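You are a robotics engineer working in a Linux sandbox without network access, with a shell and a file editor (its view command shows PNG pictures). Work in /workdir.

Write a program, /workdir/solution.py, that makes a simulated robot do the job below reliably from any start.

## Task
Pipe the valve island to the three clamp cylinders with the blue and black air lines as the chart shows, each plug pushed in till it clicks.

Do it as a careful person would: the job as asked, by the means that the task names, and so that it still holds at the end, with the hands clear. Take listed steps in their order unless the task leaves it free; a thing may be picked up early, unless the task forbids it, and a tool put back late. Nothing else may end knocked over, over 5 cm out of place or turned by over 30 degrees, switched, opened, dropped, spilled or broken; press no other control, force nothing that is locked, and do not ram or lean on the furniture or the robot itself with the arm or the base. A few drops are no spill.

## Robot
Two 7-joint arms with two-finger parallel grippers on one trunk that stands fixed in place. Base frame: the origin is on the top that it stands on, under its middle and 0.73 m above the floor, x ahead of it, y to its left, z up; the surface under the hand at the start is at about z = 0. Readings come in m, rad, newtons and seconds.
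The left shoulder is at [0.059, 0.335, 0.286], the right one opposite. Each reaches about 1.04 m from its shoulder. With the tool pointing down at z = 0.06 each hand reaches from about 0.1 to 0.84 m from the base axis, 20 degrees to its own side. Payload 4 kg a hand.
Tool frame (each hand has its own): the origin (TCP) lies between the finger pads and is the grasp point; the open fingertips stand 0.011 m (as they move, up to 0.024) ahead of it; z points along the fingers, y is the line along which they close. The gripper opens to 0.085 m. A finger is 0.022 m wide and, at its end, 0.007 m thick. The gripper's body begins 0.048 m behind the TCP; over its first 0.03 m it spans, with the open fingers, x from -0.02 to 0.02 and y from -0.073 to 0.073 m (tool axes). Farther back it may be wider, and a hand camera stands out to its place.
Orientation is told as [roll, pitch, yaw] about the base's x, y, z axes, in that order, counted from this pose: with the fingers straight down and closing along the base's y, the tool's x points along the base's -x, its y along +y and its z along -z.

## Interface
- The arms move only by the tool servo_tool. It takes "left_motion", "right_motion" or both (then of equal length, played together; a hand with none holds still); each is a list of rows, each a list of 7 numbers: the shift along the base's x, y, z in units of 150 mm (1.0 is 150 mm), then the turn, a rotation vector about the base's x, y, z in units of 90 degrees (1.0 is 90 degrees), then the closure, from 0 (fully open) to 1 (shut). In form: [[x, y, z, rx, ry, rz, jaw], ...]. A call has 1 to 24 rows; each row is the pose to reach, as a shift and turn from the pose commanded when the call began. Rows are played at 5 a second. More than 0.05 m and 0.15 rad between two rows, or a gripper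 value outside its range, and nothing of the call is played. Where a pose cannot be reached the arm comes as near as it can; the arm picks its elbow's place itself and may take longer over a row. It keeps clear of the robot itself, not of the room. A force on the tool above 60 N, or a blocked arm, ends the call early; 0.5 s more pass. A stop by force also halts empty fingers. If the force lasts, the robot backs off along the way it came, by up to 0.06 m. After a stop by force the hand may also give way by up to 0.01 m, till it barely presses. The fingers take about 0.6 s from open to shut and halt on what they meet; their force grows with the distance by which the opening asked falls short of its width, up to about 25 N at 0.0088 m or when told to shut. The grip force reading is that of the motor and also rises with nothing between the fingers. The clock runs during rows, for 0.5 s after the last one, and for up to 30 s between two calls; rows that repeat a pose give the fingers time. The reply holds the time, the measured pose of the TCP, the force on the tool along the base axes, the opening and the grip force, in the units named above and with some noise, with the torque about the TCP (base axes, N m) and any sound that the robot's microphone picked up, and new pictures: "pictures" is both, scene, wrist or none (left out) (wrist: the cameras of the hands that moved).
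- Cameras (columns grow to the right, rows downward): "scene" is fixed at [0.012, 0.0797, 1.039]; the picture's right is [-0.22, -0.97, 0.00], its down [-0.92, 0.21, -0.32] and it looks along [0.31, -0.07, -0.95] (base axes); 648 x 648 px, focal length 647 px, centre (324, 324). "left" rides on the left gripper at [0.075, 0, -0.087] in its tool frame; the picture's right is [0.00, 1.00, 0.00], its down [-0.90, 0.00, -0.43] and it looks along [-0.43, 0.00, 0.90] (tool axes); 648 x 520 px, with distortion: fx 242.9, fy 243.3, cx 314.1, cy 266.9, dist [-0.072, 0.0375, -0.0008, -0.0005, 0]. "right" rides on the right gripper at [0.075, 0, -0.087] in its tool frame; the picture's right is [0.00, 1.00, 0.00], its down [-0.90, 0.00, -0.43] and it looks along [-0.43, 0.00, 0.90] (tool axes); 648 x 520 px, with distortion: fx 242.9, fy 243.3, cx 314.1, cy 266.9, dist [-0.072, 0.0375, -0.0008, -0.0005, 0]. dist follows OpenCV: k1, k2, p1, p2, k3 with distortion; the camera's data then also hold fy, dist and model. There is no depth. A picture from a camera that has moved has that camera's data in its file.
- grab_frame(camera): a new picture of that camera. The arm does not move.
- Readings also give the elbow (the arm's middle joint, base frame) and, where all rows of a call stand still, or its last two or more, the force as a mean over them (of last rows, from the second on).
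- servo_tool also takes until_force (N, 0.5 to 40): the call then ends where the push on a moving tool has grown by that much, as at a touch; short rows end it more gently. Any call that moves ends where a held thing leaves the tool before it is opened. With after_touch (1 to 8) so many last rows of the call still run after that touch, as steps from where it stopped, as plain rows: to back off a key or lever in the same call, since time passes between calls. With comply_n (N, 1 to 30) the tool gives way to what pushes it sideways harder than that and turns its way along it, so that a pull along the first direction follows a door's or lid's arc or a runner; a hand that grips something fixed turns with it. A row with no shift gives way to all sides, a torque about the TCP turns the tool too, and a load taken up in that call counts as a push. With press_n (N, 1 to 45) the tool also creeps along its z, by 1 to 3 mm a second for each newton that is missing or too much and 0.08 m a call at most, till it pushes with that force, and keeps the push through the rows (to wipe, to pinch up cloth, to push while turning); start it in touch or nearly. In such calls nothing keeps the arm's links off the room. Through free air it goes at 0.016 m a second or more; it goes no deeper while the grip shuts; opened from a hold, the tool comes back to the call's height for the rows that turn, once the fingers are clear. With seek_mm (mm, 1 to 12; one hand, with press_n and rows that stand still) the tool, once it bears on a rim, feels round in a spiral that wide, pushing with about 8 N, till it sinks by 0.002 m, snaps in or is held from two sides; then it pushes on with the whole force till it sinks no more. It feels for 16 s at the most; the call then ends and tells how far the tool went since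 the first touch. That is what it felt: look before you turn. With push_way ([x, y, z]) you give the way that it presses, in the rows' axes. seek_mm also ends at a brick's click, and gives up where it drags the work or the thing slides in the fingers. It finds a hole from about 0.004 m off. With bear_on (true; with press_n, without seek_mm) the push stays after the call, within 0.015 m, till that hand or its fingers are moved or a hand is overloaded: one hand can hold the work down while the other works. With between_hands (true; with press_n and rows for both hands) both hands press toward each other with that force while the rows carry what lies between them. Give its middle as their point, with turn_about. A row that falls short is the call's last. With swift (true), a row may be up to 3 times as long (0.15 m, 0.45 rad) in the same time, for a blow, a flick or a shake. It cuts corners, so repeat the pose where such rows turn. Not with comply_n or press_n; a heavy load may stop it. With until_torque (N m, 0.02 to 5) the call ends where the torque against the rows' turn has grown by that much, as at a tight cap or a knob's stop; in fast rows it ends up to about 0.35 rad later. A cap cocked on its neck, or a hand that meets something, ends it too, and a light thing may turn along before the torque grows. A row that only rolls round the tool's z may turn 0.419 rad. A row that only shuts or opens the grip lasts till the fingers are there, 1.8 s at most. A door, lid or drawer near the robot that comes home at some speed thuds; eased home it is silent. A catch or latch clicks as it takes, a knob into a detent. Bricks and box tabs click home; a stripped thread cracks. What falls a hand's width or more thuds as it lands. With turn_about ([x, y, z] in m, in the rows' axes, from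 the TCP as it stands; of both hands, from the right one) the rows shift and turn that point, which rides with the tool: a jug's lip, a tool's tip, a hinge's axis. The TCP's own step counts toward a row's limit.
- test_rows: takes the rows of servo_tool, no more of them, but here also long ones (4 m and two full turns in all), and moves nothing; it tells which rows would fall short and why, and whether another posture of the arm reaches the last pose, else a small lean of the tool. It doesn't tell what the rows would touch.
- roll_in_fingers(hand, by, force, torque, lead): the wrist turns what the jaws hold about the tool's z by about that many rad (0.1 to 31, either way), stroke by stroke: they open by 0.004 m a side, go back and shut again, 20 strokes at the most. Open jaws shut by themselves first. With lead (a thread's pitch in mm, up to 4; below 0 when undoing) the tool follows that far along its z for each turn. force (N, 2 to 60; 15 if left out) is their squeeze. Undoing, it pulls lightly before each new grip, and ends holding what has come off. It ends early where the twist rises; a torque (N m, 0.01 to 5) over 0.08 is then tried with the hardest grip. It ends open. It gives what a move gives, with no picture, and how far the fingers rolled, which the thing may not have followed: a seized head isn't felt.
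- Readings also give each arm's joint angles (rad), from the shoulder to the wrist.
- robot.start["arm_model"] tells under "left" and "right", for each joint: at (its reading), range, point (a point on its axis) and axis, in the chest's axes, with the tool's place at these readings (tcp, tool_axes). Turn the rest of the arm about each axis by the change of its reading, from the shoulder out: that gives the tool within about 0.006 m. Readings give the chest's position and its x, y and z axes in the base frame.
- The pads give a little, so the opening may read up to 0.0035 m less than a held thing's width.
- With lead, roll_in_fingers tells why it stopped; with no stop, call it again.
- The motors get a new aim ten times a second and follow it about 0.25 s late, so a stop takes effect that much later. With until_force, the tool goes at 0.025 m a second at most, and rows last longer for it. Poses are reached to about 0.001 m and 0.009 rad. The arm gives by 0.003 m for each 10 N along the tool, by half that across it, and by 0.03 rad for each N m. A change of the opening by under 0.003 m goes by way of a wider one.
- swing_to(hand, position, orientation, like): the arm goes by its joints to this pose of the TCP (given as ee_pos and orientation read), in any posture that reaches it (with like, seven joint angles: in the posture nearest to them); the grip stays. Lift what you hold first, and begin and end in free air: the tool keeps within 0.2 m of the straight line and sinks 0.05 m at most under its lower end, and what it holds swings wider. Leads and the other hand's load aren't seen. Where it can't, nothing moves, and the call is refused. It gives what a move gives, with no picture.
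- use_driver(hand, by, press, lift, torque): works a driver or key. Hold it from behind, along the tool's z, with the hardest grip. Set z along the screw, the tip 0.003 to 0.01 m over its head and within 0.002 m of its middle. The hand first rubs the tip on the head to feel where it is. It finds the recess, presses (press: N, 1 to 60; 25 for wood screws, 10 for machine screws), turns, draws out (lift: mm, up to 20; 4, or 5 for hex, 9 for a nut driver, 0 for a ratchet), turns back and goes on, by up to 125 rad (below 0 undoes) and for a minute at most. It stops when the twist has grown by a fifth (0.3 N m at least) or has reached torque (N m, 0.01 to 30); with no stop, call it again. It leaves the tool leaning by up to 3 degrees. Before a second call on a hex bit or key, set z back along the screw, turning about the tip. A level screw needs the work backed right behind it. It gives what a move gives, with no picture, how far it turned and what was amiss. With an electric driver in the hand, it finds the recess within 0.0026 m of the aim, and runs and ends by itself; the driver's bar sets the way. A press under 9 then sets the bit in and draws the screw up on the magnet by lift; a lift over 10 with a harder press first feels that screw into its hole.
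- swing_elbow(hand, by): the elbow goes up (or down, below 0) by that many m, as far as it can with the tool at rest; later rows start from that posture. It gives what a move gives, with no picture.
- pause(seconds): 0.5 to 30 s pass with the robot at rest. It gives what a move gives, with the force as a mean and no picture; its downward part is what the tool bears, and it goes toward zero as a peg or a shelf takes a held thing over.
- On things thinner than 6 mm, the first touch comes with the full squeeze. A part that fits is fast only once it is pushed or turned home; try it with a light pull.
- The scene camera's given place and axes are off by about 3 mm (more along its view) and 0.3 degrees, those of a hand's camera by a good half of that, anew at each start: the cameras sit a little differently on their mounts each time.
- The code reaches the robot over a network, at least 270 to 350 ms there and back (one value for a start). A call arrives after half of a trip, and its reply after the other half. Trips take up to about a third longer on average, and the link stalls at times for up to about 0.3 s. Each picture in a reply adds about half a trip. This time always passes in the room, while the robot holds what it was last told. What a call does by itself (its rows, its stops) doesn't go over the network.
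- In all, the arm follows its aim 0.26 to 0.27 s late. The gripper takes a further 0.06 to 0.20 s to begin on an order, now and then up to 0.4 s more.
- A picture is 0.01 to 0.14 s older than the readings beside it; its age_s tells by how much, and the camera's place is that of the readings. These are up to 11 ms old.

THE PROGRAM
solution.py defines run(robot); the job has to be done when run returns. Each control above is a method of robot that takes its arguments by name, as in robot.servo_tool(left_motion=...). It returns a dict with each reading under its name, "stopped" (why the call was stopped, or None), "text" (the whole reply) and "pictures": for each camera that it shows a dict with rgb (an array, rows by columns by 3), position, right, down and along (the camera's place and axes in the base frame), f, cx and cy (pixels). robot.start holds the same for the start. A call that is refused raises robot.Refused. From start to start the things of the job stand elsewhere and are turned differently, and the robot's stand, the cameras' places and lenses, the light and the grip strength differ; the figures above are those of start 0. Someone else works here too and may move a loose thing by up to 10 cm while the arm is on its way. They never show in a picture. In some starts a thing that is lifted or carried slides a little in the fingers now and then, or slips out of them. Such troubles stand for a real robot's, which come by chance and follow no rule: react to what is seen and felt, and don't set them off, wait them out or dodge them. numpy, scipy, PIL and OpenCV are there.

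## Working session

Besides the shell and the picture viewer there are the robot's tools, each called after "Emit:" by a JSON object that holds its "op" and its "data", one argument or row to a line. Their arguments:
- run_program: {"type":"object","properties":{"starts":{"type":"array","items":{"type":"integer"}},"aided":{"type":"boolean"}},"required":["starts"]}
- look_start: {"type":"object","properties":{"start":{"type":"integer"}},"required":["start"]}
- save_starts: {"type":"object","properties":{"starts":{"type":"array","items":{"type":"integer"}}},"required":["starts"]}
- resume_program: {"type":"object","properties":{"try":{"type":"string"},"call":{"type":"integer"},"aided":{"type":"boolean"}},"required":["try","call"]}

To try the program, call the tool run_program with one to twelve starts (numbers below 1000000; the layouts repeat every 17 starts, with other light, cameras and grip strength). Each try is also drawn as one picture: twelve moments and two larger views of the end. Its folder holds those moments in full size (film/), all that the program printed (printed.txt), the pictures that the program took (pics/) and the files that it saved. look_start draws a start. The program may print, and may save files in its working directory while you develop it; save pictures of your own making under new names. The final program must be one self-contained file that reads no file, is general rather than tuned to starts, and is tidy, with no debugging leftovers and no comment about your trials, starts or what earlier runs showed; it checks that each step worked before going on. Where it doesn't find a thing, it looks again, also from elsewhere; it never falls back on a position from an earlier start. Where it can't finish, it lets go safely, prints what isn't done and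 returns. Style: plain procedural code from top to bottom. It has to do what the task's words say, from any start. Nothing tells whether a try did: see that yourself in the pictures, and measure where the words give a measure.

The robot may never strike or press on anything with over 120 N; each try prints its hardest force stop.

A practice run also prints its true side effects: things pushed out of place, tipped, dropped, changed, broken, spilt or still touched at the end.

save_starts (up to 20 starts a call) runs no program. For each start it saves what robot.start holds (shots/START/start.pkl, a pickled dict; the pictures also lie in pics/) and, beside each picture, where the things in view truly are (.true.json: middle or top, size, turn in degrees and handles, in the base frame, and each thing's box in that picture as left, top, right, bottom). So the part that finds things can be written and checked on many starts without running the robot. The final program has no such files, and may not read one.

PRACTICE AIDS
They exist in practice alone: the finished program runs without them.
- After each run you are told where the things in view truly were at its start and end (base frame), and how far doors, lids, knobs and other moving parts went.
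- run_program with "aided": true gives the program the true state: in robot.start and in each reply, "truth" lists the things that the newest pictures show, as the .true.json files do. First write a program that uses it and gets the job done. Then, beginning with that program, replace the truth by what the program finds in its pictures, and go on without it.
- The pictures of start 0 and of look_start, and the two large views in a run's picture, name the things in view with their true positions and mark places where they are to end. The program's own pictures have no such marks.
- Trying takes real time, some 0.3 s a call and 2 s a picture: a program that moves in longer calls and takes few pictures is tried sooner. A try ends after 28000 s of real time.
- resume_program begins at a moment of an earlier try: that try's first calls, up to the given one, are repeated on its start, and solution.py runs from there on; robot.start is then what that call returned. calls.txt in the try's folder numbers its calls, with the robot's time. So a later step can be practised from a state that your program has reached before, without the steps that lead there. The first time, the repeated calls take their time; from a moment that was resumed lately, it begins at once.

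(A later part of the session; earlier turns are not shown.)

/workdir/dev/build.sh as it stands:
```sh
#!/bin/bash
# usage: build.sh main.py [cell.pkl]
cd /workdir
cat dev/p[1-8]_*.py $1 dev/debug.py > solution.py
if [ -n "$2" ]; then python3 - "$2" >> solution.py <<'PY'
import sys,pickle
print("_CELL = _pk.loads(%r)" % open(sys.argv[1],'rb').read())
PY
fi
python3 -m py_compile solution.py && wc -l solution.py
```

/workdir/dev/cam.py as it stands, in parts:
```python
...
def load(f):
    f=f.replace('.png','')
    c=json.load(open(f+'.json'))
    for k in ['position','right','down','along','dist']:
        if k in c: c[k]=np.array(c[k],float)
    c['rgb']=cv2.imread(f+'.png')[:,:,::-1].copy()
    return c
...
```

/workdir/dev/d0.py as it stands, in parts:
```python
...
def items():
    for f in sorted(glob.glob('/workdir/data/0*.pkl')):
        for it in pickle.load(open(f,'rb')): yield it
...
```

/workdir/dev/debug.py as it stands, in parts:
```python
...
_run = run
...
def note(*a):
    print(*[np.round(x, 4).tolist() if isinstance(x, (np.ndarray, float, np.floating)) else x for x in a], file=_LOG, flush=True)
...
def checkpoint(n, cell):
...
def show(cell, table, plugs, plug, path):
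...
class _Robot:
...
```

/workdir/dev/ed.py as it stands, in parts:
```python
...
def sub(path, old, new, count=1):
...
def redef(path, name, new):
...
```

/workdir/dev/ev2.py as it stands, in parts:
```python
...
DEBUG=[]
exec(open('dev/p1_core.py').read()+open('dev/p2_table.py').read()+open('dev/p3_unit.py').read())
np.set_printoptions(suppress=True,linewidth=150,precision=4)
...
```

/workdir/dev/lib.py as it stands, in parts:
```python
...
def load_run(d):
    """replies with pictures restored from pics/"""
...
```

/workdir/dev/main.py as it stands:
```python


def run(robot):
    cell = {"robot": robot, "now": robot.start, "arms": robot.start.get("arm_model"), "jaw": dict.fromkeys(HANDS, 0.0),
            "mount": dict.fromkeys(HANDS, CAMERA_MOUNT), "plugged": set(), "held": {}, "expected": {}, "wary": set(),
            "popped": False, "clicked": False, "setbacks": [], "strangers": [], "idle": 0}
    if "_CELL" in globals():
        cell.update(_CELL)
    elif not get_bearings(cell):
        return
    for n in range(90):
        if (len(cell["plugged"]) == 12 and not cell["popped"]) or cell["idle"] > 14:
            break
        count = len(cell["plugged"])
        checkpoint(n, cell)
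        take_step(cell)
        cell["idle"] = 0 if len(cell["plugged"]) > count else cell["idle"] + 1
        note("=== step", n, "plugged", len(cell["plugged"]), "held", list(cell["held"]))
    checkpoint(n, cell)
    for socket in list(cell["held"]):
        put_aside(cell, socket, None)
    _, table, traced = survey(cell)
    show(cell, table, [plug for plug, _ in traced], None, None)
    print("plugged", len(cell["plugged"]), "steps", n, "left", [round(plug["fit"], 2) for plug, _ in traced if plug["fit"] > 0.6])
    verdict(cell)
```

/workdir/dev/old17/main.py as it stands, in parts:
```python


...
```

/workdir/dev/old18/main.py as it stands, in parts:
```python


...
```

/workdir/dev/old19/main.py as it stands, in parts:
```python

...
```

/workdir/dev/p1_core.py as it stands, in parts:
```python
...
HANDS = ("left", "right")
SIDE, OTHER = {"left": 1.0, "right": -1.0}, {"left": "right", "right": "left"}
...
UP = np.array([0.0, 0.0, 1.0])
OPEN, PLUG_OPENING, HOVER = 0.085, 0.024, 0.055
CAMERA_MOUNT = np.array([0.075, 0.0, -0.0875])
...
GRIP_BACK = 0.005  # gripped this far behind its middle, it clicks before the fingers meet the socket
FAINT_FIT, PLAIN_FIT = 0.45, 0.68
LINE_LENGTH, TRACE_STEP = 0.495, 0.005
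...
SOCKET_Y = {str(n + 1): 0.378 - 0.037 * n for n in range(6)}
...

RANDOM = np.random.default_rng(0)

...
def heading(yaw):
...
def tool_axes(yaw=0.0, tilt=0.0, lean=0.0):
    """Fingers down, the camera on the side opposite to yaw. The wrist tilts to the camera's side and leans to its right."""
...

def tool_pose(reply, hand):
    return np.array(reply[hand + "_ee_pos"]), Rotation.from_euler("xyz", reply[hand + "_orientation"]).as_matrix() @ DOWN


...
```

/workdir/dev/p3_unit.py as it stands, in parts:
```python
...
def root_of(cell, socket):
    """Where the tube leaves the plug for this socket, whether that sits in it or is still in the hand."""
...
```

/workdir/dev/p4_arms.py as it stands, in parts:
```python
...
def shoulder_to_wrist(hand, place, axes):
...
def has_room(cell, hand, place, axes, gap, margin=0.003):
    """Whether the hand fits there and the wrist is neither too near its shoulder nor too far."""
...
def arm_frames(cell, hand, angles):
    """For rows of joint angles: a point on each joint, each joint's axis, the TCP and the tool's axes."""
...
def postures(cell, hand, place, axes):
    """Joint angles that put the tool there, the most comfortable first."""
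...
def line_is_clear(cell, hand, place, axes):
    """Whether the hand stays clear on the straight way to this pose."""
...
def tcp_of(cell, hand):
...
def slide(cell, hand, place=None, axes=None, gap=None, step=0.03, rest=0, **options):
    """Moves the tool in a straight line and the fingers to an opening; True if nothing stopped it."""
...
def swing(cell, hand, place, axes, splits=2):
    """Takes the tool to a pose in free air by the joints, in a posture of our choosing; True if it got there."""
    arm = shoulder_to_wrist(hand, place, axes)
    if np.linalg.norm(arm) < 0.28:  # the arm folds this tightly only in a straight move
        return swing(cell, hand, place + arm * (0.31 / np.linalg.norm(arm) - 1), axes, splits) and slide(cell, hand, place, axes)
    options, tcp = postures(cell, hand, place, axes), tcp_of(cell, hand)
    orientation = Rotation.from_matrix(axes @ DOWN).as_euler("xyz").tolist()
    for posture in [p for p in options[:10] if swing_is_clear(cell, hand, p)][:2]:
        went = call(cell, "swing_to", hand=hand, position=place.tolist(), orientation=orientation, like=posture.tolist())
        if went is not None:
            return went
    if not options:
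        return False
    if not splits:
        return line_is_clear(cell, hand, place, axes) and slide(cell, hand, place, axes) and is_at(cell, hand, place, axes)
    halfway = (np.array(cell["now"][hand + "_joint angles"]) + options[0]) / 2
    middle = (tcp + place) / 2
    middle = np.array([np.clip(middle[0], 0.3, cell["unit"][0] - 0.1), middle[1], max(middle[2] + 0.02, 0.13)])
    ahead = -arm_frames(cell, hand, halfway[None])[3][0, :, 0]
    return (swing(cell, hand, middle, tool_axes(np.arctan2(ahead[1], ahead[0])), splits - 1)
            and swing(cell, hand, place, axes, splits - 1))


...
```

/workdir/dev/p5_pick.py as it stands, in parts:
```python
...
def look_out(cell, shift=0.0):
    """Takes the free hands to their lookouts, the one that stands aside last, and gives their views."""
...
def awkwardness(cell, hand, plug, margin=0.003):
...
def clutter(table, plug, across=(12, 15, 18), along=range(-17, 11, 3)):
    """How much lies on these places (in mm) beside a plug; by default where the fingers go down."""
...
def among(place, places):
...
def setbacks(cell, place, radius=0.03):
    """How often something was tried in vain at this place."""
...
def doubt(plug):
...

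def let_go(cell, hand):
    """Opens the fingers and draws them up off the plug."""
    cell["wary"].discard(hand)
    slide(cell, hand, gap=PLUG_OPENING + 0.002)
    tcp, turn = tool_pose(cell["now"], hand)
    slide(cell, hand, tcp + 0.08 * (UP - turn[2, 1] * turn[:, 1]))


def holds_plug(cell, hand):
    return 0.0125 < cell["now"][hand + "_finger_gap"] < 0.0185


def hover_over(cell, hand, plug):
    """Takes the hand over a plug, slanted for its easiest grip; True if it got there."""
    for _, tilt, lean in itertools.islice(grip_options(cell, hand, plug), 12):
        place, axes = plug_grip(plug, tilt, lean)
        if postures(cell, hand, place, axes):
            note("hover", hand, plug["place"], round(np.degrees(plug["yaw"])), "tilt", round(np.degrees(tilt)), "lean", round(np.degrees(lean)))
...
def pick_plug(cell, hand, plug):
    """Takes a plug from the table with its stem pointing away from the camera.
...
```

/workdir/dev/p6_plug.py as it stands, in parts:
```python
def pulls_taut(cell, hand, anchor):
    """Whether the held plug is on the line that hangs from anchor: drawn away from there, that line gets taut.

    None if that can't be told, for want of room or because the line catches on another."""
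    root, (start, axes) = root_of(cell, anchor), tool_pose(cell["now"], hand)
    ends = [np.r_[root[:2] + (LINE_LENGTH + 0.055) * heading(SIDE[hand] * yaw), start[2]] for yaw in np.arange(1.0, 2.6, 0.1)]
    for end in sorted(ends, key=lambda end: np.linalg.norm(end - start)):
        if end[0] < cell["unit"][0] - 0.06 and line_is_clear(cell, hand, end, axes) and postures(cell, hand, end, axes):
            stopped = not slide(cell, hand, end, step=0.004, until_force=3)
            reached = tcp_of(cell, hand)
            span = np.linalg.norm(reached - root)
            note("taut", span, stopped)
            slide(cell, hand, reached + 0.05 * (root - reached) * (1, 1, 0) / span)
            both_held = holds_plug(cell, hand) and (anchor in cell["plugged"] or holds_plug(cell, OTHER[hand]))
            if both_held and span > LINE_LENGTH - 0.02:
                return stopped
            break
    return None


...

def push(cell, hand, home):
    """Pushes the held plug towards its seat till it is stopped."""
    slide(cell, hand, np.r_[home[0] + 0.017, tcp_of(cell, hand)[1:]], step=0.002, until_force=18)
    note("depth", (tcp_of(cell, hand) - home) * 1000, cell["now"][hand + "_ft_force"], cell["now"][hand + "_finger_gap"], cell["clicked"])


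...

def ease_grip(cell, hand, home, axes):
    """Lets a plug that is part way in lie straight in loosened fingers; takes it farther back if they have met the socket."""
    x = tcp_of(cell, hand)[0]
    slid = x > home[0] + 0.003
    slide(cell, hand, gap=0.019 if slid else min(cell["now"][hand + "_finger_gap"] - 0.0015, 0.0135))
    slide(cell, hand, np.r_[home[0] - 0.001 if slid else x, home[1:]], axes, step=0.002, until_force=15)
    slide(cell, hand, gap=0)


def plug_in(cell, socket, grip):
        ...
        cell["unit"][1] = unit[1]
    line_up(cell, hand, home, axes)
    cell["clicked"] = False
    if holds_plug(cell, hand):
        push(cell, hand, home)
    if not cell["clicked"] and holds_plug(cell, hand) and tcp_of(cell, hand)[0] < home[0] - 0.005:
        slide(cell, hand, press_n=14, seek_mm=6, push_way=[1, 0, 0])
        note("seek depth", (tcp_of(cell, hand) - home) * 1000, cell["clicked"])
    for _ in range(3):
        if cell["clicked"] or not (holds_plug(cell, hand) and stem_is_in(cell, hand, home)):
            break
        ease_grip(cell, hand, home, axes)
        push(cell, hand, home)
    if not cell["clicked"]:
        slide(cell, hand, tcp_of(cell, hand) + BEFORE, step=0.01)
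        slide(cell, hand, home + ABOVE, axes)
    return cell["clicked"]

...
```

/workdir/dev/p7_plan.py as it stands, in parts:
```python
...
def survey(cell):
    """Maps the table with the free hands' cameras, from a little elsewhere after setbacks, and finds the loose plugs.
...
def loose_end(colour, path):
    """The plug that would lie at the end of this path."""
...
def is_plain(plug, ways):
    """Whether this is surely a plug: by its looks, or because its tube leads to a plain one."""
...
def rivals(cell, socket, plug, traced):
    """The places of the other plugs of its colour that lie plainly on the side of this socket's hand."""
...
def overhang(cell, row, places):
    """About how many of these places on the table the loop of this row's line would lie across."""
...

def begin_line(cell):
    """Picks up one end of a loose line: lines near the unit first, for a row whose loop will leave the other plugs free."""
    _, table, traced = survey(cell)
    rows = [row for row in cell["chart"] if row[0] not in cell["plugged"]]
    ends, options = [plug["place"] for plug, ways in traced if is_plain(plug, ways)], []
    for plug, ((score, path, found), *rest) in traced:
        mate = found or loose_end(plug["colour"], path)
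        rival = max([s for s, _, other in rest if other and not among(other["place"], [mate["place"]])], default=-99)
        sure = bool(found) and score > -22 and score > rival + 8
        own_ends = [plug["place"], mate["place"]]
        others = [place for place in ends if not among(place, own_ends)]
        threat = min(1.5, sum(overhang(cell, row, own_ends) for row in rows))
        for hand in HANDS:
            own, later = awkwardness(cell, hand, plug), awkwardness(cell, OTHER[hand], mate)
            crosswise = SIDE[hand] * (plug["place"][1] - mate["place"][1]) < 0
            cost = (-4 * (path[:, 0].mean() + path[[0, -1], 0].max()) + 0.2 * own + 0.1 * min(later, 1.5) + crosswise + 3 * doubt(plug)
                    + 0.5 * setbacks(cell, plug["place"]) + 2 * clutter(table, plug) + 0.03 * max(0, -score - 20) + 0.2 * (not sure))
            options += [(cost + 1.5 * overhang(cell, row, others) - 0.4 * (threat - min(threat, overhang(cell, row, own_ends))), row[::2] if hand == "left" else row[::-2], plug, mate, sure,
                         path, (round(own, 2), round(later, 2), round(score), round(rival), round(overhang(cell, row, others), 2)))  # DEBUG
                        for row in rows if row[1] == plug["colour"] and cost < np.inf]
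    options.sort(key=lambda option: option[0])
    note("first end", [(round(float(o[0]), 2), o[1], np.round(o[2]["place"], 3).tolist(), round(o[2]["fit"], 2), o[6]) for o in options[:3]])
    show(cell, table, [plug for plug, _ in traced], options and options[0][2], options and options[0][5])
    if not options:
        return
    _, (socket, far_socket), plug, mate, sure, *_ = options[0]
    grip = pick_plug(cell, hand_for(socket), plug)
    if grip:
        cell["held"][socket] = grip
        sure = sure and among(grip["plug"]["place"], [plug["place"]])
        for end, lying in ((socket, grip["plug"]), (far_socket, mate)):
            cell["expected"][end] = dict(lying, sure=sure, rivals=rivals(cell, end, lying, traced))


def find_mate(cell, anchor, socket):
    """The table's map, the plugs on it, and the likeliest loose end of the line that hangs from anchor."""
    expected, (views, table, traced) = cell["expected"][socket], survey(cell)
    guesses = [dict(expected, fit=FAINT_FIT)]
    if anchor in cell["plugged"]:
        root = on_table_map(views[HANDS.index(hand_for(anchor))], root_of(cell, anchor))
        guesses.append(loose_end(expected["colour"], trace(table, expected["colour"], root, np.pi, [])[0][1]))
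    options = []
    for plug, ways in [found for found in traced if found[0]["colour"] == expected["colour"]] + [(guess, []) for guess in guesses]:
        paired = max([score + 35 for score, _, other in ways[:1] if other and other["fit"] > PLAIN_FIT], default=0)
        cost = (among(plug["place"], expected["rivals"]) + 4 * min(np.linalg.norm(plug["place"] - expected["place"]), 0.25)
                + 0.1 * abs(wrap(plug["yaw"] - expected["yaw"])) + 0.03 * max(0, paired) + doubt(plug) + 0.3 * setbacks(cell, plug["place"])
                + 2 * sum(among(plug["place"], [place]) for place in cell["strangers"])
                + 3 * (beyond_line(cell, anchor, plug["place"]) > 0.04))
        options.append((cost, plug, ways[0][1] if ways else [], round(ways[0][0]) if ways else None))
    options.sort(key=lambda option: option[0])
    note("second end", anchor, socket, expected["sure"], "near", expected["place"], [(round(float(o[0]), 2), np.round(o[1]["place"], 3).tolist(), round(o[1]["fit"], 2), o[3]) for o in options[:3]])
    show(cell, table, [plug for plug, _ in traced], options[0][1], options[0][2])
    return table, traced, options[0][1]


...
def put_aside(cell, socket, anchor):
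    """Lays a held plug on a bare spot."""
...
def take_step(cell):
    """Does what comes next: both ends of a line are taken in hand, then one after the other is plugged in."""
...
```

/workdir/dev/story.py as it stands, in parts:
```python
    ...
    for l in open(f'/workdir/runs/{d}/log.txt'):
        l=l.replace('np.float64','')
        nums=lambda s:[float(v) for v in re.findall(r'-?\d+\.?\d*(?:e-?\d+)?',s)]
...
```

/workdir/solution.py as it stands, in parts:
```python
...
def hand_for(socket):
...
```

View /workdir/v/a.png

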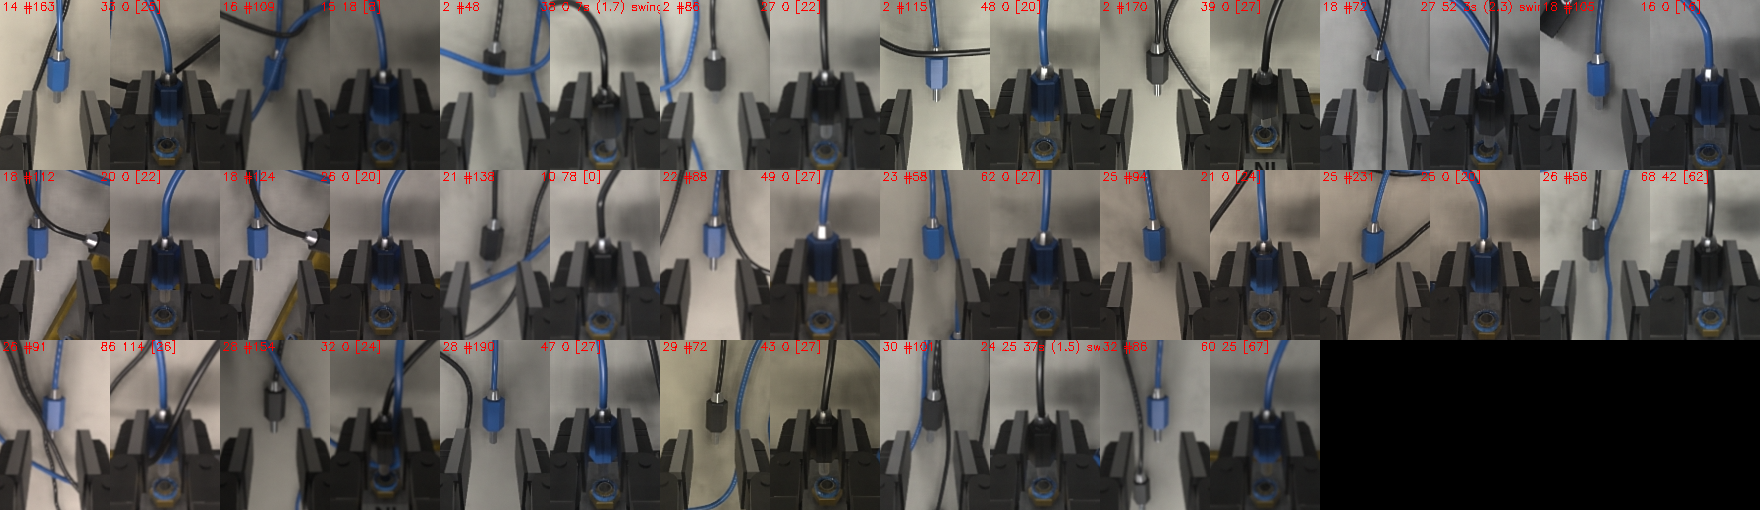

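```bash
cd /workdir; awk '/=== step 17 /{f=1} /=== step 21 /{f=0} f' runs/027_start25/log.txt | grep -v "^second\|^survey\|^crowd\|^landing\|swing" | sed 's/STOP row.*the commanded pose now lies on [a-z]* */STOP/; s/ e-\?0\.[0-9]*//; s/ ([0-9.]*) servo//' | cut -c1-150
```

```text
=== step 17 plugged 7 held []
  #161 397s pic30  l p[0.2556, 0.1372, 0.3198] o[0, 0, 14] F[-0.3, 0.3, -0.8] g0.0851 r p[0.2551, -0.2827, 0.3197] o[0, 0, -14] F[-0.8, -0.5, 0.8] g0.
hover right [0.3314, -0.3924] -84 tilt 0 lean 0
  #163 406s pic31  r p[0.3306, -0.3873, 0.0807] o[0, 0, -84] F[0.6, 0.3, 0.6] g0.0241  
close look [([0.0, 0.3], 7, 0.89, 0.0)]
  #164 407s   r p[0.3303, -0.3861, 0.0391] o[0, 0, -77] F[0.0, 1.1, 0.2] g0.0241  
  #165 409s  {'until_force': 9} r p[0.3307, -0.3874, 0.0259] o[0, 0, -77] F[-0.7, 0.1, 0.6] g0.0241  
  #166 410s   r p[0.3306, -0.3873, 0.026] o[0, 0, -77] F[0.0, 0.1, 0.3] g0.0160  
grip 0 0 hold [-4.127, -0.0, 19.0088] off [0.4382, -0.754, 0.5842] 0.016
  #167 412s   r p[0.3256, -0.3675, 0.096] o[0, 0, -77] F[-0.7, 0.4, -1.1] g0.0160  
=== step 18 plugged 7 held ['C IN']
seat C IN tilt 0 roll 0
  #169 417s   r p[0.3844, -0.3271, 0.0601] o[0, 0, 0] F[0.5, -0.6, 0.1] g0.0160  
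  #170 418s pic32  r p[0.3845, -0.3274, 0.0605] o[0, 0, 0] F[0.0, -1.1, -0.1] g0.0160  
ring [0.9289, -0.9076] 0.6207
  #171 419s   r p[0.3863, -0.3299, 0.0616] o[0, 0, 0] F[0.3, -0.1, 0.0] g0.0160  
  #172 423s  {'until_force': 18} r p[0.405, -0.3295, 0.0625] o[0, 0, 0] F[-1.6, -0.5, 1.3] g0.0160 STOP
depth [-3.6356, -0.1586, 1.4912] [-1.6, -0.5, 1.3] 0.016 False
  #173 425s  {'until_force': 3} r p[0.4049, -0.3294, 0.0623] o[0, 0, 0] F[-1.0, -0.2, -0.4] g0.0160 STOP
wiggle True [-0.1, 0.1, -0.2] [-1.0, -0.2, -0.4]
  #174 426s   r p[0.4048, -0.3294, 0.062] o[0, 0, 0] F[-0.2, -0.3, -0.3] g0.0160  
  #175 428s  {'until_force': 15} r p[0.405, -0.3293, 0.0622] o[0, 0, 0] F[-1.1, 0.0, 3.5] g0.0160  
  #176 429s   r p[0.405, -0.3293, 0.0621] o[0, 0, 0] F[-0.9, -0.1, 2.4] g0.0160  
  #177 431s  {'until_force': 18} r p[0.4052, -0.3293, 0.0623] o[0, 0, 0] F[-1.2, -0.1, 1.7] g0.0160 STOP
depth [-3.4356, 0.0414, 1.2912] [-1.2, -0.1, 1.7] 0.016 False
  #178 433s  {'until_force': 3} r p[0.4051, -0.3293, 0.0623] o[0, 0, 0] F[-0.6, 0.8, 3.2] g0.0160 STOP
wiggle True [-0.1, 0.0, 0.0] [-0.6, 0.8, 3.2]
  #179 434s   r p[0.4049, -0.3296, 0.0613] o[0, 0, 0] F[-2.5, 0.2, 2.7] g0.0160  
  #180 436s  {'until_force': 15} r p[0.4049, -0.3297, 0.0613] o[0, 0, 0] F[-2.0, 1.2, 2.1] g0.0160  
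  #181 437s   r p[0.4048, -0.3297, 0.0612] o[0, 0, 0] F[-3.4, 2.2, 4.1] g0.0160  
  #182 439s  {'until_force': 18} r p[0.4065, -0.3298, 0.0611] o[0, 0, 0] F[-1.2, -0.1, 2.4] g0.0160 STOP
depth [-2.1356, -0.4586, 0.0912] [-1.2, -0.1, 2.4] 0.016 False
  #183 441s  {'until_force': 3} r p[0.4064, -0.3295, 0.061] o[0, 0, 0] F[-0.9, 0.0, 0.4] g0.0160 STOP
wiggle True [-0.1, 0.3, -0.1] [-0.9, 0.0, 0.4]
  #184 443s   r p[0.4063, -0.3293, 0.0605] o[0, 0, 0] F[-3.0, -0.5, 1.3] g0.0160  
  #185 444s  {'until_force': 15} r p[0.4062, -0.3292, 0.0603] o[0, 0, 0] F[-3.8, 1.1, 1.7] g0.0160  
  #186 445s   r p[0.4062, -0.3294, 0.0604] o[0, 0, 0] F[-2.5, 0.0, 1.8] g0.0160  
  #187 448s  {'until_force': 18} r p[0.4086, -0.3295, 0.0604] o[0, 0, 0] F[2.1, -1.1, -2.1] g0.0160 STOP
depth [-0.0356, -0.1586, -0.6088] [2.1, -1.1, -2.1] 0.016 False
  #188 449s   r p[0.3826, -0.3301, 0.0608] o[0, 0, 0] F[-0.2, -1.1, -0.4] g0.0160  
  #189 451s   r p[0.3767, -0.3298, 0.1121] o[0, 0, 0] F[0.2, 1.2, -0.2] g0.0160  
  #191 454s pic33  r p[0.2554, -0.3894, 0.17] o[0, 0, -74] F[0.5, 0.0, 1.0] g0.0160  
lay down [0.315, -0.3588]
  #193 459s   r p[0.3139, -0.3546, 0.0806] o[0, 0, -75] F[0.3, 0.3, -0.1] g0.0160  
  #194 462s  {'until_force': 9} r p[0.3129, -0.3538, 0.0275] o[0, 0, -74] F[0.5, 0.4, -0.6] g0.0160  
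  #195 464s   r p[0.3132, -0.3538, 0.0277] o[0, 0, -74] F[-0.2, 0.2, -0.3] g0.0265  
  #196 465s   r p[0.3154, -0.3535, 0.1078] o[0, 0, -74] F[0.6, 0.3, -1.3] g0.0265  
=== step 19 plugged 7 held []
  #198 471s pic34  l p[0.2556, 0.1373, 0.3198] o[0, 0, 14] F[0.5, -0.4, 0.2] g0.0851 r p[0.2553, -0.2841, 0.3201] o[0, 0, -14] F[-0.1, -0.2, 0.1] g0.0
hover right [0.3128, -0.3576] -77 tilt 0 lean 0
  #200 479s   r p[0.3129, -0.3519, 0.0813] o[0, 0, -77] F[0.4, -0.6, 0.0] g0.0854  
  #201 480s pic35  r p[0.3131, -0.3519, 0.0812] o[0, 0, -77] F[-0.3, 0.5, -0.9] g0.0238  
close look [([0.1, -0.7], 5, 0.88, 0.0)]
  #202 482s   r p[0.3098, -0.3518, 0.0391] o[0, 0, -72] F[0.0, 0.4, 0.2] g0.0238  
  #203 484s  {'until_force': 9} r p[0.3104, -0.354, 0.0253] o[0, 0, -72] F[0.4, -0.2, 0.4] g0.0238  
  #204 485s   r p[0.3102, -0.354, 0.0251] o[0, 0, -72] F[0.3, 0.8, -0.1] g0.0159  
grip 0 0 hold [-4.3252, 0.0, 18.0821] off [-0.8977, -1.0984, -0.3158] 0.0159
  #205 486s   r p[0.3038, -0.3358, 0.0954] o[0, 0, -72] F[0.3, 0.0, -0.5] g0.0159  
=== step 20 plugged 7 held ['C IN']
seat C IN tilt 0 roll 0
  #207 492s   r p[0.3823, -0.3294, 0.0599] o[0, 0, 0] F[0.1, -0.6, -1.2] g0.0159  
  #208 492s pic36  r p[0.3824, -0.3296, 0.0603] o[0, 0, 0] F[0.6, -1.2, 0.2] g0.0159  
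ring [1.1148, 0.0841] 0.6183
  #209 494s   r p[0.388, -0.3293, 0.0601] o[0, 0, 0] F[1.2, -0.1, 0.0] g0.0159  
  #210 498s  {'until_force': 18} r p[0.4051, -0.3296, 0.0611] o[0, 0, 0] F[-1.6, 0.3, 2.2] g0.0159 STOP
depth [-3.3374, -0.3427, 1.0179] [-1.6, 0.3, 2.2] 0.0159 False
  #211 499s  {'until_force': 3} r p[0.4049, -0.3296, 0.061] o[0, 0, 0] F[-1.7, -0.4, -0.7] g0.0159 STOP
wiggle True [-0.2, 0.0, -0.1] [-1.7, -0.4, -0.7]
  #212 501s   r p[0.405, -0.3297, 0.0608] o[0, 0, 0] F[-1.1, -0.9, 0.4] g0.0159  
  #213 502s  {'until_force': 15} r p[0.405, -0.3295, 0.0606] o[0, 0, 0] F[-0.2, 0.0, 1.7] g0.0159  
  #214 503s   r p[0.4051, -0.3292, 0.0604] o[-1, 0, 0] F[-0.5, 1.2, 2.2] g0.0159  
  #215 506s  {'until_force': 18} r p[0.406, -0.3295, 0.0606] o[-1, 0, 0] F[1.0, 0.4, 0.7] g0.0159 STOP
depth [-2.4374, -0.2427, 0.5179] [1.0, 0.4, 0.7] 0.0159 False
  #216 507s  {'until_force': 3} r p[0.4058, -0.3296, 0.0604] o[0, 0, 0] F[0.0, -0.3, 1.4] g0.0159 STOP
wiggle True [-0.2, -0.1, -0.2] [0.0, -0.3, 1.4]
  #217 508s   r p[0.4058, -0.3296, 0.0603] o[0, 0, 0] F[0.8, -0.5, 0.6] g0.0159  
  #218 510s  {'until_force': 15} r p[0.4059, -0.3296, 0.0605] o[0, 0, 0] F[-0.1, 0.3, -0.1] g0.0159  
  #219 511s   r p[0.4058, -0.3294, 0.0604] o[0, 0, 0] F[0.3, -2.4, 2.5] g0.0159  
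  #220 513s  {'until_force': 18} r p[0.4062, -0.3294, 0.0605] o[0, 0, 0] F[-0.4, -1.8, 0.7] g0.0159 STOP
depth [-2.2374, -0.1427, 0.4179] [-0.4, -1.8, 0.7] 0.0159 False
  #221 515s  {'until_force': 3} r p[0.406, -0.3295, 0.0603] o[0, 0, 0] F[-0.2, -1.0, 0.6] g0.0159 STOP
wiggle True [-0.2, -0.1, -0.2] [-0.2, -1.0, 0.6]
  #222 516s   r p[0.4059, -0.3294, 0.0596] o[0, 0, 0] F[-1.2, 0.3, 1.7] g0.0159  
  #223 518s  {'until_force': 15} r p[0.4059, -0.3296, 0.0595] o[0, 0, 0] F[0.0, -0.8, 0.9] g0.0159  
  #224 519s   r p[0.4059, -0.3296, 0.0595] o[0, 0, 0] F[-0.3, -0.4, -0.5] g0.0159  
  #225 521s  {'until_force': 18} r p[0.4094, -0.3295, 0.0595] o[0, 0, 0] F[2.6, 0.0, 0.5] g0.0159 STOP{'heard': 'snap'}
depth [0.9626, -0.2427, -0.5821] [2.6, 0.0, 0.5] 0.0159 True
  #226 522s   r p[0.4072, -0.3294, 0.0598] o[0, 0, 0] F[0.4, -0.3, -0.1] g0.0263  
  #227 524s   r p[0.4063, -0.3297, 0.141] o[0, 0, 0] F[0.5, 0.6, -1.1] g0.0263  
```

```bash
cd /workdir; python3 - <<'E'
import glob,pickle,re
for d in sorted(glob.glob('runs/02[467]_*')):
    out=[]
    prev=None
    for f in sorted(glob.glob(d+'/cell*.pkl')):
        c=pickle.load(open(f,'rb'))
        if len(c['held'])==2 and not all(c['expected'][s]['sure'] for s in c['held']): out.append((f[-6:-4],list(c['held']),len(c['plugged'])))
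    t=re.findall(r'taut (\S+) (\w+)',open(d+'/log.txt').read())
    if out or t: print(d,out,t)
E
cat dev/p3_unit.py
```

```text
runs/024_start0 [] [('0.5056', 'True')]
runs/024_start14 [] [('0.4965', 'True')]
runs/026_start20 [] [('0.5104', 'True')]
runs/026_start21 [] [('0.504', 'True')]
runs/026_start22 [] [('0.5156', 'True')]
runs/026_start24 [('10', ['A OUT', '3'], 4)] []
runs/027_start25 [] [('0.5015', 'True')]
runs/027_start30 [] [('0.5075', 'True')]


# ---------------------------------------------------------------- the unit, the wall and the chart

def socket_place(cell, socket):
    return np.array([cell["unit"][0], cell["unit"][1] + SOCKET_Y[socket], SOCKET_Z])


def hand_for(socket):
    return "left" if socket.isdigit() else "right"


def root_of(cell, socket):
    """Where the tube leaves the plug for this socket, whether that sits in it or is still in the hand."""
    if socket not in cell["held"]:
        return socket_place(cell, socket) - (BODY_HALF + FERRULE_END, 0, 0)
    tcp, turn = tool_pose(cell["now"], hand_for(socket))
    return tcp + turn @ (cell["held"][socket]["hold"] + (FERRULE_END, 0, 0))


def fit_rings(views, unit, sockets, spread):
    """The unit's place near the given one that lays these sockets' blue rings on the pictures, and how well."""
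    turns = np.linspace(0, 2 * np.pi, 16, endpoint=False)
    circle = np.column_stack([np.zeros(16), np.cos(turns), np.sin(turns)])
    middles = np.array([[0, SOCKET_Y[socket], SOCKET_Z] for socket in sockets])
    rings = [(middles[:, None] + radius * circle).reshape(-1, 3) for radius in (RING_RADIUS, 0.003, 0.0105)]
    blues = [cv2.GaussianBlur((v["rgb"][..., 2] - v["rgb"][..., 0]) / (v["rgb"].mean(axis=2) + 30), (0, 0), 0.8) for v in views]

    def score(units):
        shifts = np.pad(units, ((0, 0), (0, 1)))[:, None]
        total = 0
        for view, blue in zip(views, blues):
            on, within, beyond = [sample(blue, project(view, shifts + ring)) for ring in rings]
            total = total + np.tanh(2 * (on - (within + beyond) / 2)).mean(axis=1)
        return total / len(views)

    return refine(score, unit, [spread, spread])


def find_unit(views):
    """The unit's place, from the cylinders' yellow caps and the sockets' rings; None if they don't show."""
    x, y, layers = top_view(views, (0.25, 0.75), (-0.65, 0.45), CAP_Z)
    caps = np.zeros((75, 281), np.float32)
    for middle in (53, 140, 227):
        caps[20:55, middle - 32:middle + 33] = 1
    yellow = np.max([seen * ((np.minimum(rgb[..., 0], 1.2 * rgb[..., 1]) - 1.3 * rgb[..., 2]) / 60).clip(0, 1)
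                     for rgb, seen, _ in layers], axis=0)
    match = cv2.matchTemplate(yellow, caps - caps.mean(), cv2.TM_CCORR) / (caps.var() * caps.size)
    row, column = np.unravel_index(np.argmax(match), match.shape)
    if match[row, column] < 0.25:
        return None
    rated = []
    for slipped in np.clip([column - 87, column, column + 87], 0, match.shape[1] - 1):
        unit, fit = fit_rings(views, [x[row + 20, 0] - CAP_BACK, y[0, slipped + 140]], list(SOCKET_Y), 0.012)
        rated.append((fit + 0.08 * match[row, slipped], unit))
    note("unit fits", [round(float(f[0]), 3) for f in rated])
    return max(rated, key=lambda found: found[0])[1]


def find_wall(view):
    """Where the table ends on the left: at the foot of a wall, or where this view ends."""
    x, y, [(rgb, seen, _)] = top_view([view], (view["tcp"][0] - 0.25, view["tcp"][0]), (view["tcp"][1], 0.9), 0.0)
    light = cv2.blur(np.log(rgb.mean(axis=2) + 10), (5, 9))
    both = seen[:, :-14] & seen[:, 14:]
    drop = np.quantile((light[:, :-14] - light[:, 14:]) * both, 0.4, axis=0)
    return y[0, 7 + np.argmax(drop)] if drop.max() > 0.08 else y[0, np.sum(both.mean(axis=0) > 0.7)]


def letter_shapes():
    """A, B and C as the chart prints them, at 1 mm a cell."""
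    strokes = {"A": [[(2, 23), (12, 3), (22, 23)], [(6, 17), (18, 17)]],
               "B": [[(5, 3), (5, 22), (16, 22), (20, 18), (16, 12), (5, 12)], [(5, 3), (15, 3), (19, 7), (15, 12)]],
               "C": [[(20, 7), (13, 3), (6, 6), (4, 12), (6, 19), (13, 22), (20, 18)]]}
    shapes = {}
    for letter, lines in strokes.items():
        shape = cv2.polylines(np.zeros((26, 25), np.float32), [np.array(line) for line in lines], False, 1, 3)
        shapes[letter] = cv2.GaussianBlur(shape, (0, 0), 1.2)
    return shapes


def read_chart(cell, view):
    """The chart's rows as (valve port, colour, cylinder port); None if the reading makes no sense."""
    up, across = np.meshgrid(np.arange(0.35, 0.07, -0.001), np.arange(0.14, -0.11, -0.001), indexing="ij")
    points = np.stack([cell["unit"][0] + CHART_FOOT + up * np.sin(CHART_LEAN), cell["unit"][1] + across,
                       up * np.cos(CHART_LEAN)], axis=-1)
    rgb = sample(view["rgb"], project(view, points))
    ink = 1 - rgb / (cv2.morphologyEx(rgb, cv2.MORPH_CLOSE, np.ones((13, 13), np.uint8)) + 1)
    middles = [round(18 + 35.4 * n) for n in range(6)]
    frames = np.zeros((214, 180), np.float32)
    for middle in middles:
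        cv2.rectangle(frames, (40, middle - 14), (174, middle + 14), 1, 1)
        cv2.line(frames, (0, middle), (40, middle), 1, 4)
    match = cv2.matchTemplate(ink[..., 0].copy(), cv2.GaussianBlur(frames, (0, 0), 1.5), cv2.TM_CCOEFF)
    top, left = np.unravel_index(np.argmax(match), match.shape)
    chart = []
    for number, middle in enumerate(middles):
        row = ink[top + middle - 16:top + middle + 17, left:]
        likeness = {letter: cv2.matchTemplate(row[:, 48:81, 0].copy(), shape, cv2.TM_CCOEFF_NORMED).max()
                    for letter, shape in letter_shapes().items()}
        long_word = row[8:25, 136:166, 0].mean() > 0.4 * row[8:25, 95:125, 0].mean()
        red, _, blue = row[14:19, 5:35].mean(axis=(0, 1))
        chart.append((str(number + 1), "blue" if blue < 0.7 * red else "black",
                      max(likeness, key=likeness.get) + (" OUT" if long_word else " IN")))
    sound = len({port for _, _, port in chart}) == 6 and [colour for _, colour, _ in chart].count("blue") == 3
    return chart if sound else None
```

```bash
cd /workdir; awk '/=== step 7 /{f=1} /=== step 10 /{f=0} f' runs/026_start24/log.txt | grep "^first\|^second\|^hover\|^grip\|step" | sed 's/np.float64//g' | cut -c1-260; python3 - <<'E'
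exec(open('/workdir/dev/lib.py').read())
import pickle
c=pickle.load(open('/workdir/runs/026_start24/cell10.pkl','rb'))
print(c['unit'],c['wall'],{s:np.round(g['taken'][0],3) for s,g in c['held'].items()})
E
awk '/=== step 7 /{f=1} /=== step 9 /{f=0} f' runs/026_start24/log.txt | grep -B0 -A1 "^crowd" | cut -c1-140
```

```text
=== step 7 plugged 4 held []
first end [(-2.3, ('A OUT', '3'), [0.389, -0.365], 0.89, ((0.0), (0.65), -22, -115, (0.58))), (-2.23, ('3', 'A OUT'), [0.398, 0.163], 0.91, ((0.65), (0.0), -22, -76, (0.58))), (-2.15, ('A IN', '1'), [0.293, -0.407], 0.82, ((0.09), (0.0), -10, -77, (0.17)))]
hover right [0.3886, -0.3651] -88 tilt 0 lean 0
grip 0 0 hold [-5.9399, -0.0, 17.5] off [1.2035, 0.8783, -0.9158] 0.0162
=== step 8 plugged 4 held ['A OUT']
second end A OUT 3 False near [0.3981, 0.163] [(0.0, [0.398, 0.164], 0.9, -28), (1.35, [0.398, 0.163], 0.45, None), (5.0, [0.143, 0.29], 0.94, -14)]
hover left [0.398, 0.1637] 90 tilt 0 lean -15
grip -5 -15 hold [-5.9173, -0.0, 22.88] off [-0.4301, -0.62, -0.0318] 0.0148
=== step 9 plugged 4 held ['A OUT', '3']
[ 0.4262 -0.174 ] 0.5255000000000003 {'A OUT': array([ 0.389, -0.359,  0.024]), '3': array([0.393, 0.159, 0.029])}
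crowd 0.0 0.0
  #89 196s (3.5) servo   r p[0.3903, -0.3386, 0.0956] o[0, 0, -93] F[0.6, -0.2, 0.1] g0.0162 e-0.35  
--
crowd 0.0 0.0
  #96 212s (3.7) servo   l p[0.3935, 0.1389, 0.0983] o[-15, 5, 90] F[0.4, 0.2, 0.9] g0.0148 e0.23  
```

```bash
cd /workdir; cat dev/lib.py | head -30; python3 - <<'E'
exec(open('/workdir/dev/lib.py').read())
import pickle
c=pickle.load(open('/workdir/runs/026_start24/cell09.pkl','rb'))
reps=load_run('/workdir/runs/026_start24'); r=dict([x for x in reps if x['call']<=96][-1])
r['left_ee_pos']=[0.3935,0.1389,0.0983]; r['left_orientation']=np.radians([-15,5,90]); r['left_finger_gap']=0.0148
c['now']=r
root=root_of(c,'A OUT'); start,axes=tool_pose(r,'left')
for yaw in np.arange(1.0,2.6,0.1):
    end=np.r_[root[:2]+(LINE_LENGTH+0.055)*heading(yaw),start[2]]
    if end[0]<c['unit'][0]-0.06: print(np.round(end,3),line_is_clear(c,'left',end,axes),has_room(c,'left',end,axes,0.015),round(np.linalg.norm(shoulder_to_wrist('left',end,axes)),3),len(postures(c,'left',end,axes)))
E
```

```text
import pickle,time,sys,json,glob,os
def note(*a): print(*[np.round(x, 4).tolist() if isinstance(x, (np.ndarray, float, np.floating)) else x for x in a])
exec(''.join(open(f).read() for f in sorted(glob.glob('/workdir/dev/p[1-8]_*.py'))))
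np.set_printoptions(suppress=True,linewidth=170,precision=4)
def load_run(d):
    """replies with pictures restored from pics/"""
    reps=pickle.load(open(d+'/replies.pkl','rb'))
    files={}
    for f in sorted(glob.glob(d+'/pics/*.png')):
        n,c=os.path.basename(f)[:-4].split('_'); files.setdefault(int(n),{})[c]=f
    keys=[k for k in sorted(files) if k>0]
    for r,k in zip(reps,keys):
        r['files']=files[k]
    return reps
def with_rgb(r):
    for c,p in r['pictures'].items():
        if 'rgb' not in p: p['rgb']=cv2.imread(r['files'][c])[...,::-1].copy()
    return r
def draw(table,plugs,paths=(),sc=1):
    im=np.dstack([255-255*table['black'],255-255*table['dark'],255-255*table['dark']]).clip(0,255).astype(np.uint8)
    im=cv2.resize(im,None,fx=sc,fy=sc)
    f=lambda q: tuple((((q-table['origin'])/0.001+.5)*sc)[::-1].astype(int).tolist())
    for k,path in enumerate(paths):
        col=[(0,200,0),(0,140,255),(200,0,200),(200,200,0),(0,0,255),(100,100,0)][k%6]
        for q in path[::2]: cv2.circle(im,f(q),1,col,-1)
    for p in plugs:
        cv2.arrowedLine(im,f(p['place']),f(p['place']+0.035*heading(p['yaw'])),(0,0,255),1)
    return np.ascontiguousarray(im[::-1,::-1])
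[0.32  0.22  0.098] False False 0.229 0
[0.266 0.21  0.098] False False 0.194 0
[0.213 0.195 0.098] False False 0.175 0
[0.162 0.175 0.098] False False 0.175 0
[0.113 0.149 0.098] False False 0.196 0
[0.067 0.119 0.098] False False 0.231 0
[0.024 0.085 0.098] False False 0.275 59
[-0.015  0.046  0.098] False False 0.324 55
[-0.05   0.004  0.098] False False 0.376 62
```

```bash
cd /workdir; mkdir -p dev/old27; cp dev/p[1-8]_*.py dev/main.py dev/old27/; python3 - <<'E'
exec(open('/workdir/dev/ed.py').read())
redef('p5_pick.py','let_go','''def let_go(cell, hand):
    """Opens the fingers and draws them up off the plug.

    If they may have caught another tube, they open wide where that is slack and have to rise freely from there."""
    wary = hand in cell["wary"]
    cell["wary"].discard(hand)
    slide(cell, hand, gap=PLUG_OPENING + 0.002)
    tcp, turn = tool_pose(cell["now"], hand)
    slide(cell, hand, tcp + (0.05 if wary else 0.08) * (UP - turn[2, 1] * turn[:, 1]))
    low = np.array([cell["unit"][0] - 0.12, min(tcp[1], cell["wall"] - 0.14), 0.1])
    for twist in (0.0, 1.0, -1.0) if wary else ():
        swing(cell, hand, low, tool_axes(twist))
        slide(cell, hand, gap=OPEN)
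        if slide(cell, hand, tcp_of(cell, hand) + 0.22 * UP, until_force=4):
            break
        note("snag", hand, tcp_of(cell, hand))
''')
sub('p6_plug.py','''    root, (start, axes) = root_of(cell, anchor), tool_pose(cell["now"], hand)
''','''    root, (start, turn) = root_of(cell, anchor), tool_pose(cell["now"], hand)
    slants = [turn, tool_axes(yaw_of(turn)), tool_axes(yaw_of(turn), 0.6)]
''')
sub('p6_plug.py','''    for end in sorted(ends, key=lambda end: np.linalg.norm(end - start)):''','''    for axes, end in itertools.product(slants, sorted(ends, key=lambda end: np.linalg.norm(end - start))):''')
sub('p6_plug.py','not slide(cell, hand, end, step=0.004, until_force=3)','not slide(cell, hand, end, axes, step=0.004, until_force=3)')
sub('p1_core.py','''def tool_pose(reply, hand):''','''def yaw_of(axes):
    return np.arctan2(-axes[1, 0], -axes[0, 0])


def tool_pose(reply, hand):''')
sub('p4_arms.py','''    ahead = -arm_frames(cell, hand, halfway[None])[3][0, :, 0]
    return (swing(cell, hand, middle, tool_axes(np.arctan2(ahead[1], ahead[0])), splits - 1)
            and swing(cell, hand, place, axes, splits - 1))''','''    upright = tool_axes(yaw_of(arm_frames(cell, hand, halfway[None])[3][0]))
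    return swing(cell, hand, middle, upright, splits - 1) and swing(cell, hand, place, axes, splits - 1)''')
sub('p6_plug.py','def push(cell, hand, home):','def push(cell, hand, home, force=18):')
sub('p6_plug.py','step=0.002, until_force=18)','step=0.002, until_force=force)')
sub('p6_plug.py','''    for _ in range(3):
        if cell["clicked"]''','''    for force in (20, 22, 24, 24):
        if cell["clicked"]''')
sub('p6_plug.py','''        ease_grip(cell, hand, home, axes)
        push(cell, hand, home)''','''        ease_grip(cell, hand, home, axes)
        push(cell, hand, home, force)''')
sub('p1_core.py','FAINT_FIT, PLAIN_FIT = 0.45, 0.68','FAINT_FIT, PLAIN_FIT, SURE_FIT = 0.45, 0.68, 0.8  # how like a plug a thing looks')
redef('p7_plan.py','begin_line','''def begin_line(cell):
    """Picks up one end of a loose line: lines near the unit first, for a row whose loop will leave the other plugs free."""
    _, table, traced = survey(cell)
    rows = [row for row in cell["chart"] if row[0] not in cell["plugged"]]
    ends, options = [plug["place"] for plug, ways in traced if is_plain(plug, ways)], []
    for plug, ((score, path, found), *rest) in traced:
        mate = found or loose_end(plug["colour"], path)
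        rival = max([s for s, _, other in rest if other and not among(other["place"], [mate["place"]])], default=-99)
        sure = bool(found) and score > -22 and score > rival + 8
        own = [plug["place"], mate["place"]]
        others = [place for place in ends if not among(place, own)]
        threat = min(1.5, sum(overhang(cell, row, own) for row in rows))
        nearness = path[:, 0].mean() + path[[0, -1], 0].max()
        trouble = (3 * doubt(plug) + 0.5 * setbacks(cell, plug["place"]) + 2 * clutter(table, plug)
                   + 0.03 * max(0, -score - 20) + 0.2 * (not sure))
        for hand in HANDS:
            reach = 0.2 * awkwardness(cell, hand, plug) + 0.1 * min(awkwardness(cell, OTHER[hand], mate), 1.5)
            crosswise = SIDE[hand] * (plug["place"][1] - mate["place"][1]) < 0
            for row in rows:
                if row[1] == plug["colour"] and reach < np.inf:
                    burial = 1.5 * overhang(cell, row, others) - 0.4 * max(0, threat - overhang(cell, row, own))
                    sockets = row[::2] if hand == "left" else row[::-2]
                    options.append((trouble + reach + crosswise + burial - 4 * nearness, sockets, plug, mate, sure))
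    note("first end", [(round(float(o[0]), 2), o[1], np.round(o[2]["place"], 3).tolist(), round(o[2]["fit"], 2)) for o in sorted(options, key=lambda o: o[0])[:3]])
    if not options:
        return
    _, (socket, far_socket), plug, mate, sure = min(options, key=lambda option: option[0])
    show(cell, table, [plug for plug, _ in traced], plug, [])
    grip = pick_plug(cell, hand_for(socket), plug)
    if grip:
        cell["held"][socket] = grip
        sure = sure and among(grip["plug"]["place"], [plug["place"]])
        for end, lying in ((socket, grip["plug"]), (far_socket, mate)):
            cell["expected"][end] = dict(lying, sure=sure, rivals=rivals(cell, end, lying, traced))
''')
sub('p7_plan.py','''        options.append((cost, plug, ways[0][1] if ways else [], round(ways[0][0]) if ways else None))
    options.sort(key=lambda option: option[0])
    note("second end", anchor, socket, expected["sure"], "near", expected["place"], [(round(float(o[0]), 2), np.round(o[1]["place"], 3).tolist(), round(o[1]["fit"], 2), o[3]) for o in options[:3]])
    show(cell, table, [plug for plug, _ in traced], options[0][1], options[0][2])
    return table, traced, options[0][1]''','''        options.append((cost, plug))
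    note("second end", anchor, socket, expected["sure"], "near", expected["place"], [(round(float(o[0]), 2), np.round(o[1]["place"], 3).tolist(), round(o[1]["fit"], 2)) for o in sorted(options, key=lambda o: o[0])[:3]])
    show(cell, table, [plug for plug, _ in traced], min(options, key=lambda option: option[0])[1], [])
    return table, traced, min(options, key=lambda option: option[0])[1]''')
open('/workdir/dev/main.py','w').write('''

def report(cell):
    missing = [row for row in cell["chart"] if not cell["plugged"].issuperset(row[::2])]
    for valve, colour, port in missing:
        print(f"Not done: the {colour} line from valve port {valve} to {port}.")
    if not missing:
        print("All six lines are piped as the chart shows, and each plug has clicked.")


def run(robot):
    cell = {"robot": robot, "now": robot.start, "arms": robot.start["arm_model"],
            "jaw": dict.fromkeys(HANDS, 0.0), "mount": dict.fromkeys(HANDS, CAMERA_MOUNT),
            "plugged": set(),  # sockets whose plug has clicked
            "held": {},  # by socket: the grip on the plug that is on its way there
            "expected": {},  # by socket: where its plug should lie
            "wary": set(),  # hands that may have caught another tube
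            "setbacks": [], "strangers": [],  # places of attempts, and of plugs that proved to be another line's
            "clicked": False, "popped": False, "idle": 0}
    if not get_bearings(cell):
        print("Not done: no line is fitted, as the valve island or its chart could not be made out.")
        return
    for _ in range(MOST_STEPS):
        count = len(cell["plugged"])
        checkpoint(_, cell)
        take_step(cell)
        cell["idle"] = 0 if len(cell["plugged"]) > count else cell["idle"] + 1
        note("=== step", _, "plugged", len(cell["plugged"]), "held", list(cell["held"]))
        if count < len(cell["plugged"]) == len(SOCKET_Y):
            cell["popped"] |= any(plug["fit"] > SURE_FIT for plug, _ in survey(cell)[2])
        if cell["idle"] > PATIENCE or (len(cell["plugged"]) == len(SOCKET_Y) and not cell["popped"]):
            break
    for socket in list(cell["held"]):
        put_aside(cell, socket, None)
    look_out(cell)
    report(cell)
''')
sub('p1_core.py','''RANDOM = np''','''MOST_STEPS, PATIENCE = 120, 24  # steps in all, and steps in a row without a new plug in its socket
RANDOM = np''')
s=open('/workdir/dev/debug.py').read()
s=s.replace('''def run(robot):
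    _run(_Robot(robot))''','''_bearings = get_bearings
def get_bearings(cell):
    return cell.update(_CELL) or True if "_CELL" in globals() else _bearings(cell)
def run(robot):
    robot.start.setdefault("arm_model", None)
    _run(_Robot(robot))''')
open('/workdir/dev/debug.py','w').write(s)
E
python3 -c "
import pickle;print(pickle.load(open('/workdir/runs/027_start26/cell11.pkl','rb'))['call'], pickle.load(open('/workdir/runs/027_start26/cell12.pkl','rb'))['call'])"; sed -n '1,3p;100,112p' runs/027_start26/calls.txt | cut -c1-110; wc -l runs/027_start26/calls.txt
dev/build.sh dev/main.py runs/027_start26/cell11.pkl; python3 -m pyflakes solution.py 2>&1 | head
```

```text
96 108
1 2.5 s swing_to
2 5.5 s swing_to
3 6.6 s servo_tool
100 235.0 s swing_to
101 236.5 s servo_tool
102 237.5 s servo_tool
103 238.8 s servo_tool
104 240.0 s servo_tool
105 241.1 s servo_tool
106 245.1 s servo_tool
107 246.5 s servo_tool
108 248.0 s servo_tool
109 251.5 s swing_to
110 256.8 s servo_tool
111 260.5 s swing_to
112 261.9 s servo_tool
232 runs/027_start26/calls.txt
1306 solution.py
python3.13: No module named pyflakes
```

```bash
cd /workdir; dev/build.sh dev/main.py runs/027_start26/cell12.pkl
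```

```text
1306 solution.py
```

Emit:
{"op": "resume_program", "data": {
  "try": "027_start26",
  "call": 108
}}

```text
start 26: the program ran to its end; ended at 556 s after 124 calls; force stops 0; side effects: none; picture: runs/028_start26/film.png
truly, at the start (base frame, m): blue air line middle [0.188, -0.086, 0.003]; blue air plug middle [0.201, 0.184, 0.007], turned -3.0 degrees; blue air plug middle [0.174, -0.355, 0.007], turned 177.0 degrees; black air line middle [0.326, -0.145, 0.003]; black air plug middle [0.243, 0.112, 0.007], turned 19.0 degrees; black air plug middle [0.394, -0.406, 0.007], turned -167.0 degrees; black air line middle [0.253, -0.021, 0.003]; black air plug middle [0.303, 0.245, 0.007], turned -10.0 degrees; black air plug middle [0.203, -0.286, 0.007], turned 169.0 degrees; blue air line middle [0.372, 0.079, 0.003]; blue air plug middle [0.388, 0.348, 0.007], turned -4.0 degrees; blue air plug middle [0.39, -0.188, 0.007], turned -165.0 degrees; black air line middle [0.401, -0.102, 0.003]; black air plug middle [0.391, 0.163, 0.007], turned 5.0 degrees; black air plug middle [0.434, -0.364, 0.007], turned -179.0 degrees; blue air line middle [0.414, -0.027, 0.003]
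truly, at the end (base frame, m): blue air line middle [0.35, 0.009, 0.023]; blue air plug middle [0.47, 0.168, 0.042], turned -90.0 degrees; blue air plug middle [0.47, -0.154, 0.042], turned -90.0 degrees; black air line middle [0.338, -0.074, 0.016]; black air plug middle [0.47, 0.02, 0.042], turned -90.0 degrees; black air plug middle [0.47, -0.191, 0.042], turned -90.0 degrees; black air line middle [0.348, 0.052, 0.021]; black air plug middle [0.47, 0.205, 0.042], turned -90.0 degrees; black air plug middle [0.47, -0.104, 0.042], turned -90.0 degrees; blue air line middle [0.343, 0.039, 0.016]; blue air plug middle [0.47, 0.131, 0.042], turned -90.0 degrees; blue air plug middle [0.47, -0.066, 0.042], turned -90.0 degrees; black air line middle [0.367, -0.083, 0.022]; black air plug middle [0.47, 0.094, 0.042], turned -90.0 degrees; black air plug middle [0.47, -0.279, 0.042], turned -91.0 degrees; blue air line middle [0.348, -0.095, 0.017]
All six lines are piped as the chart shows, and each plug has clicked.
```

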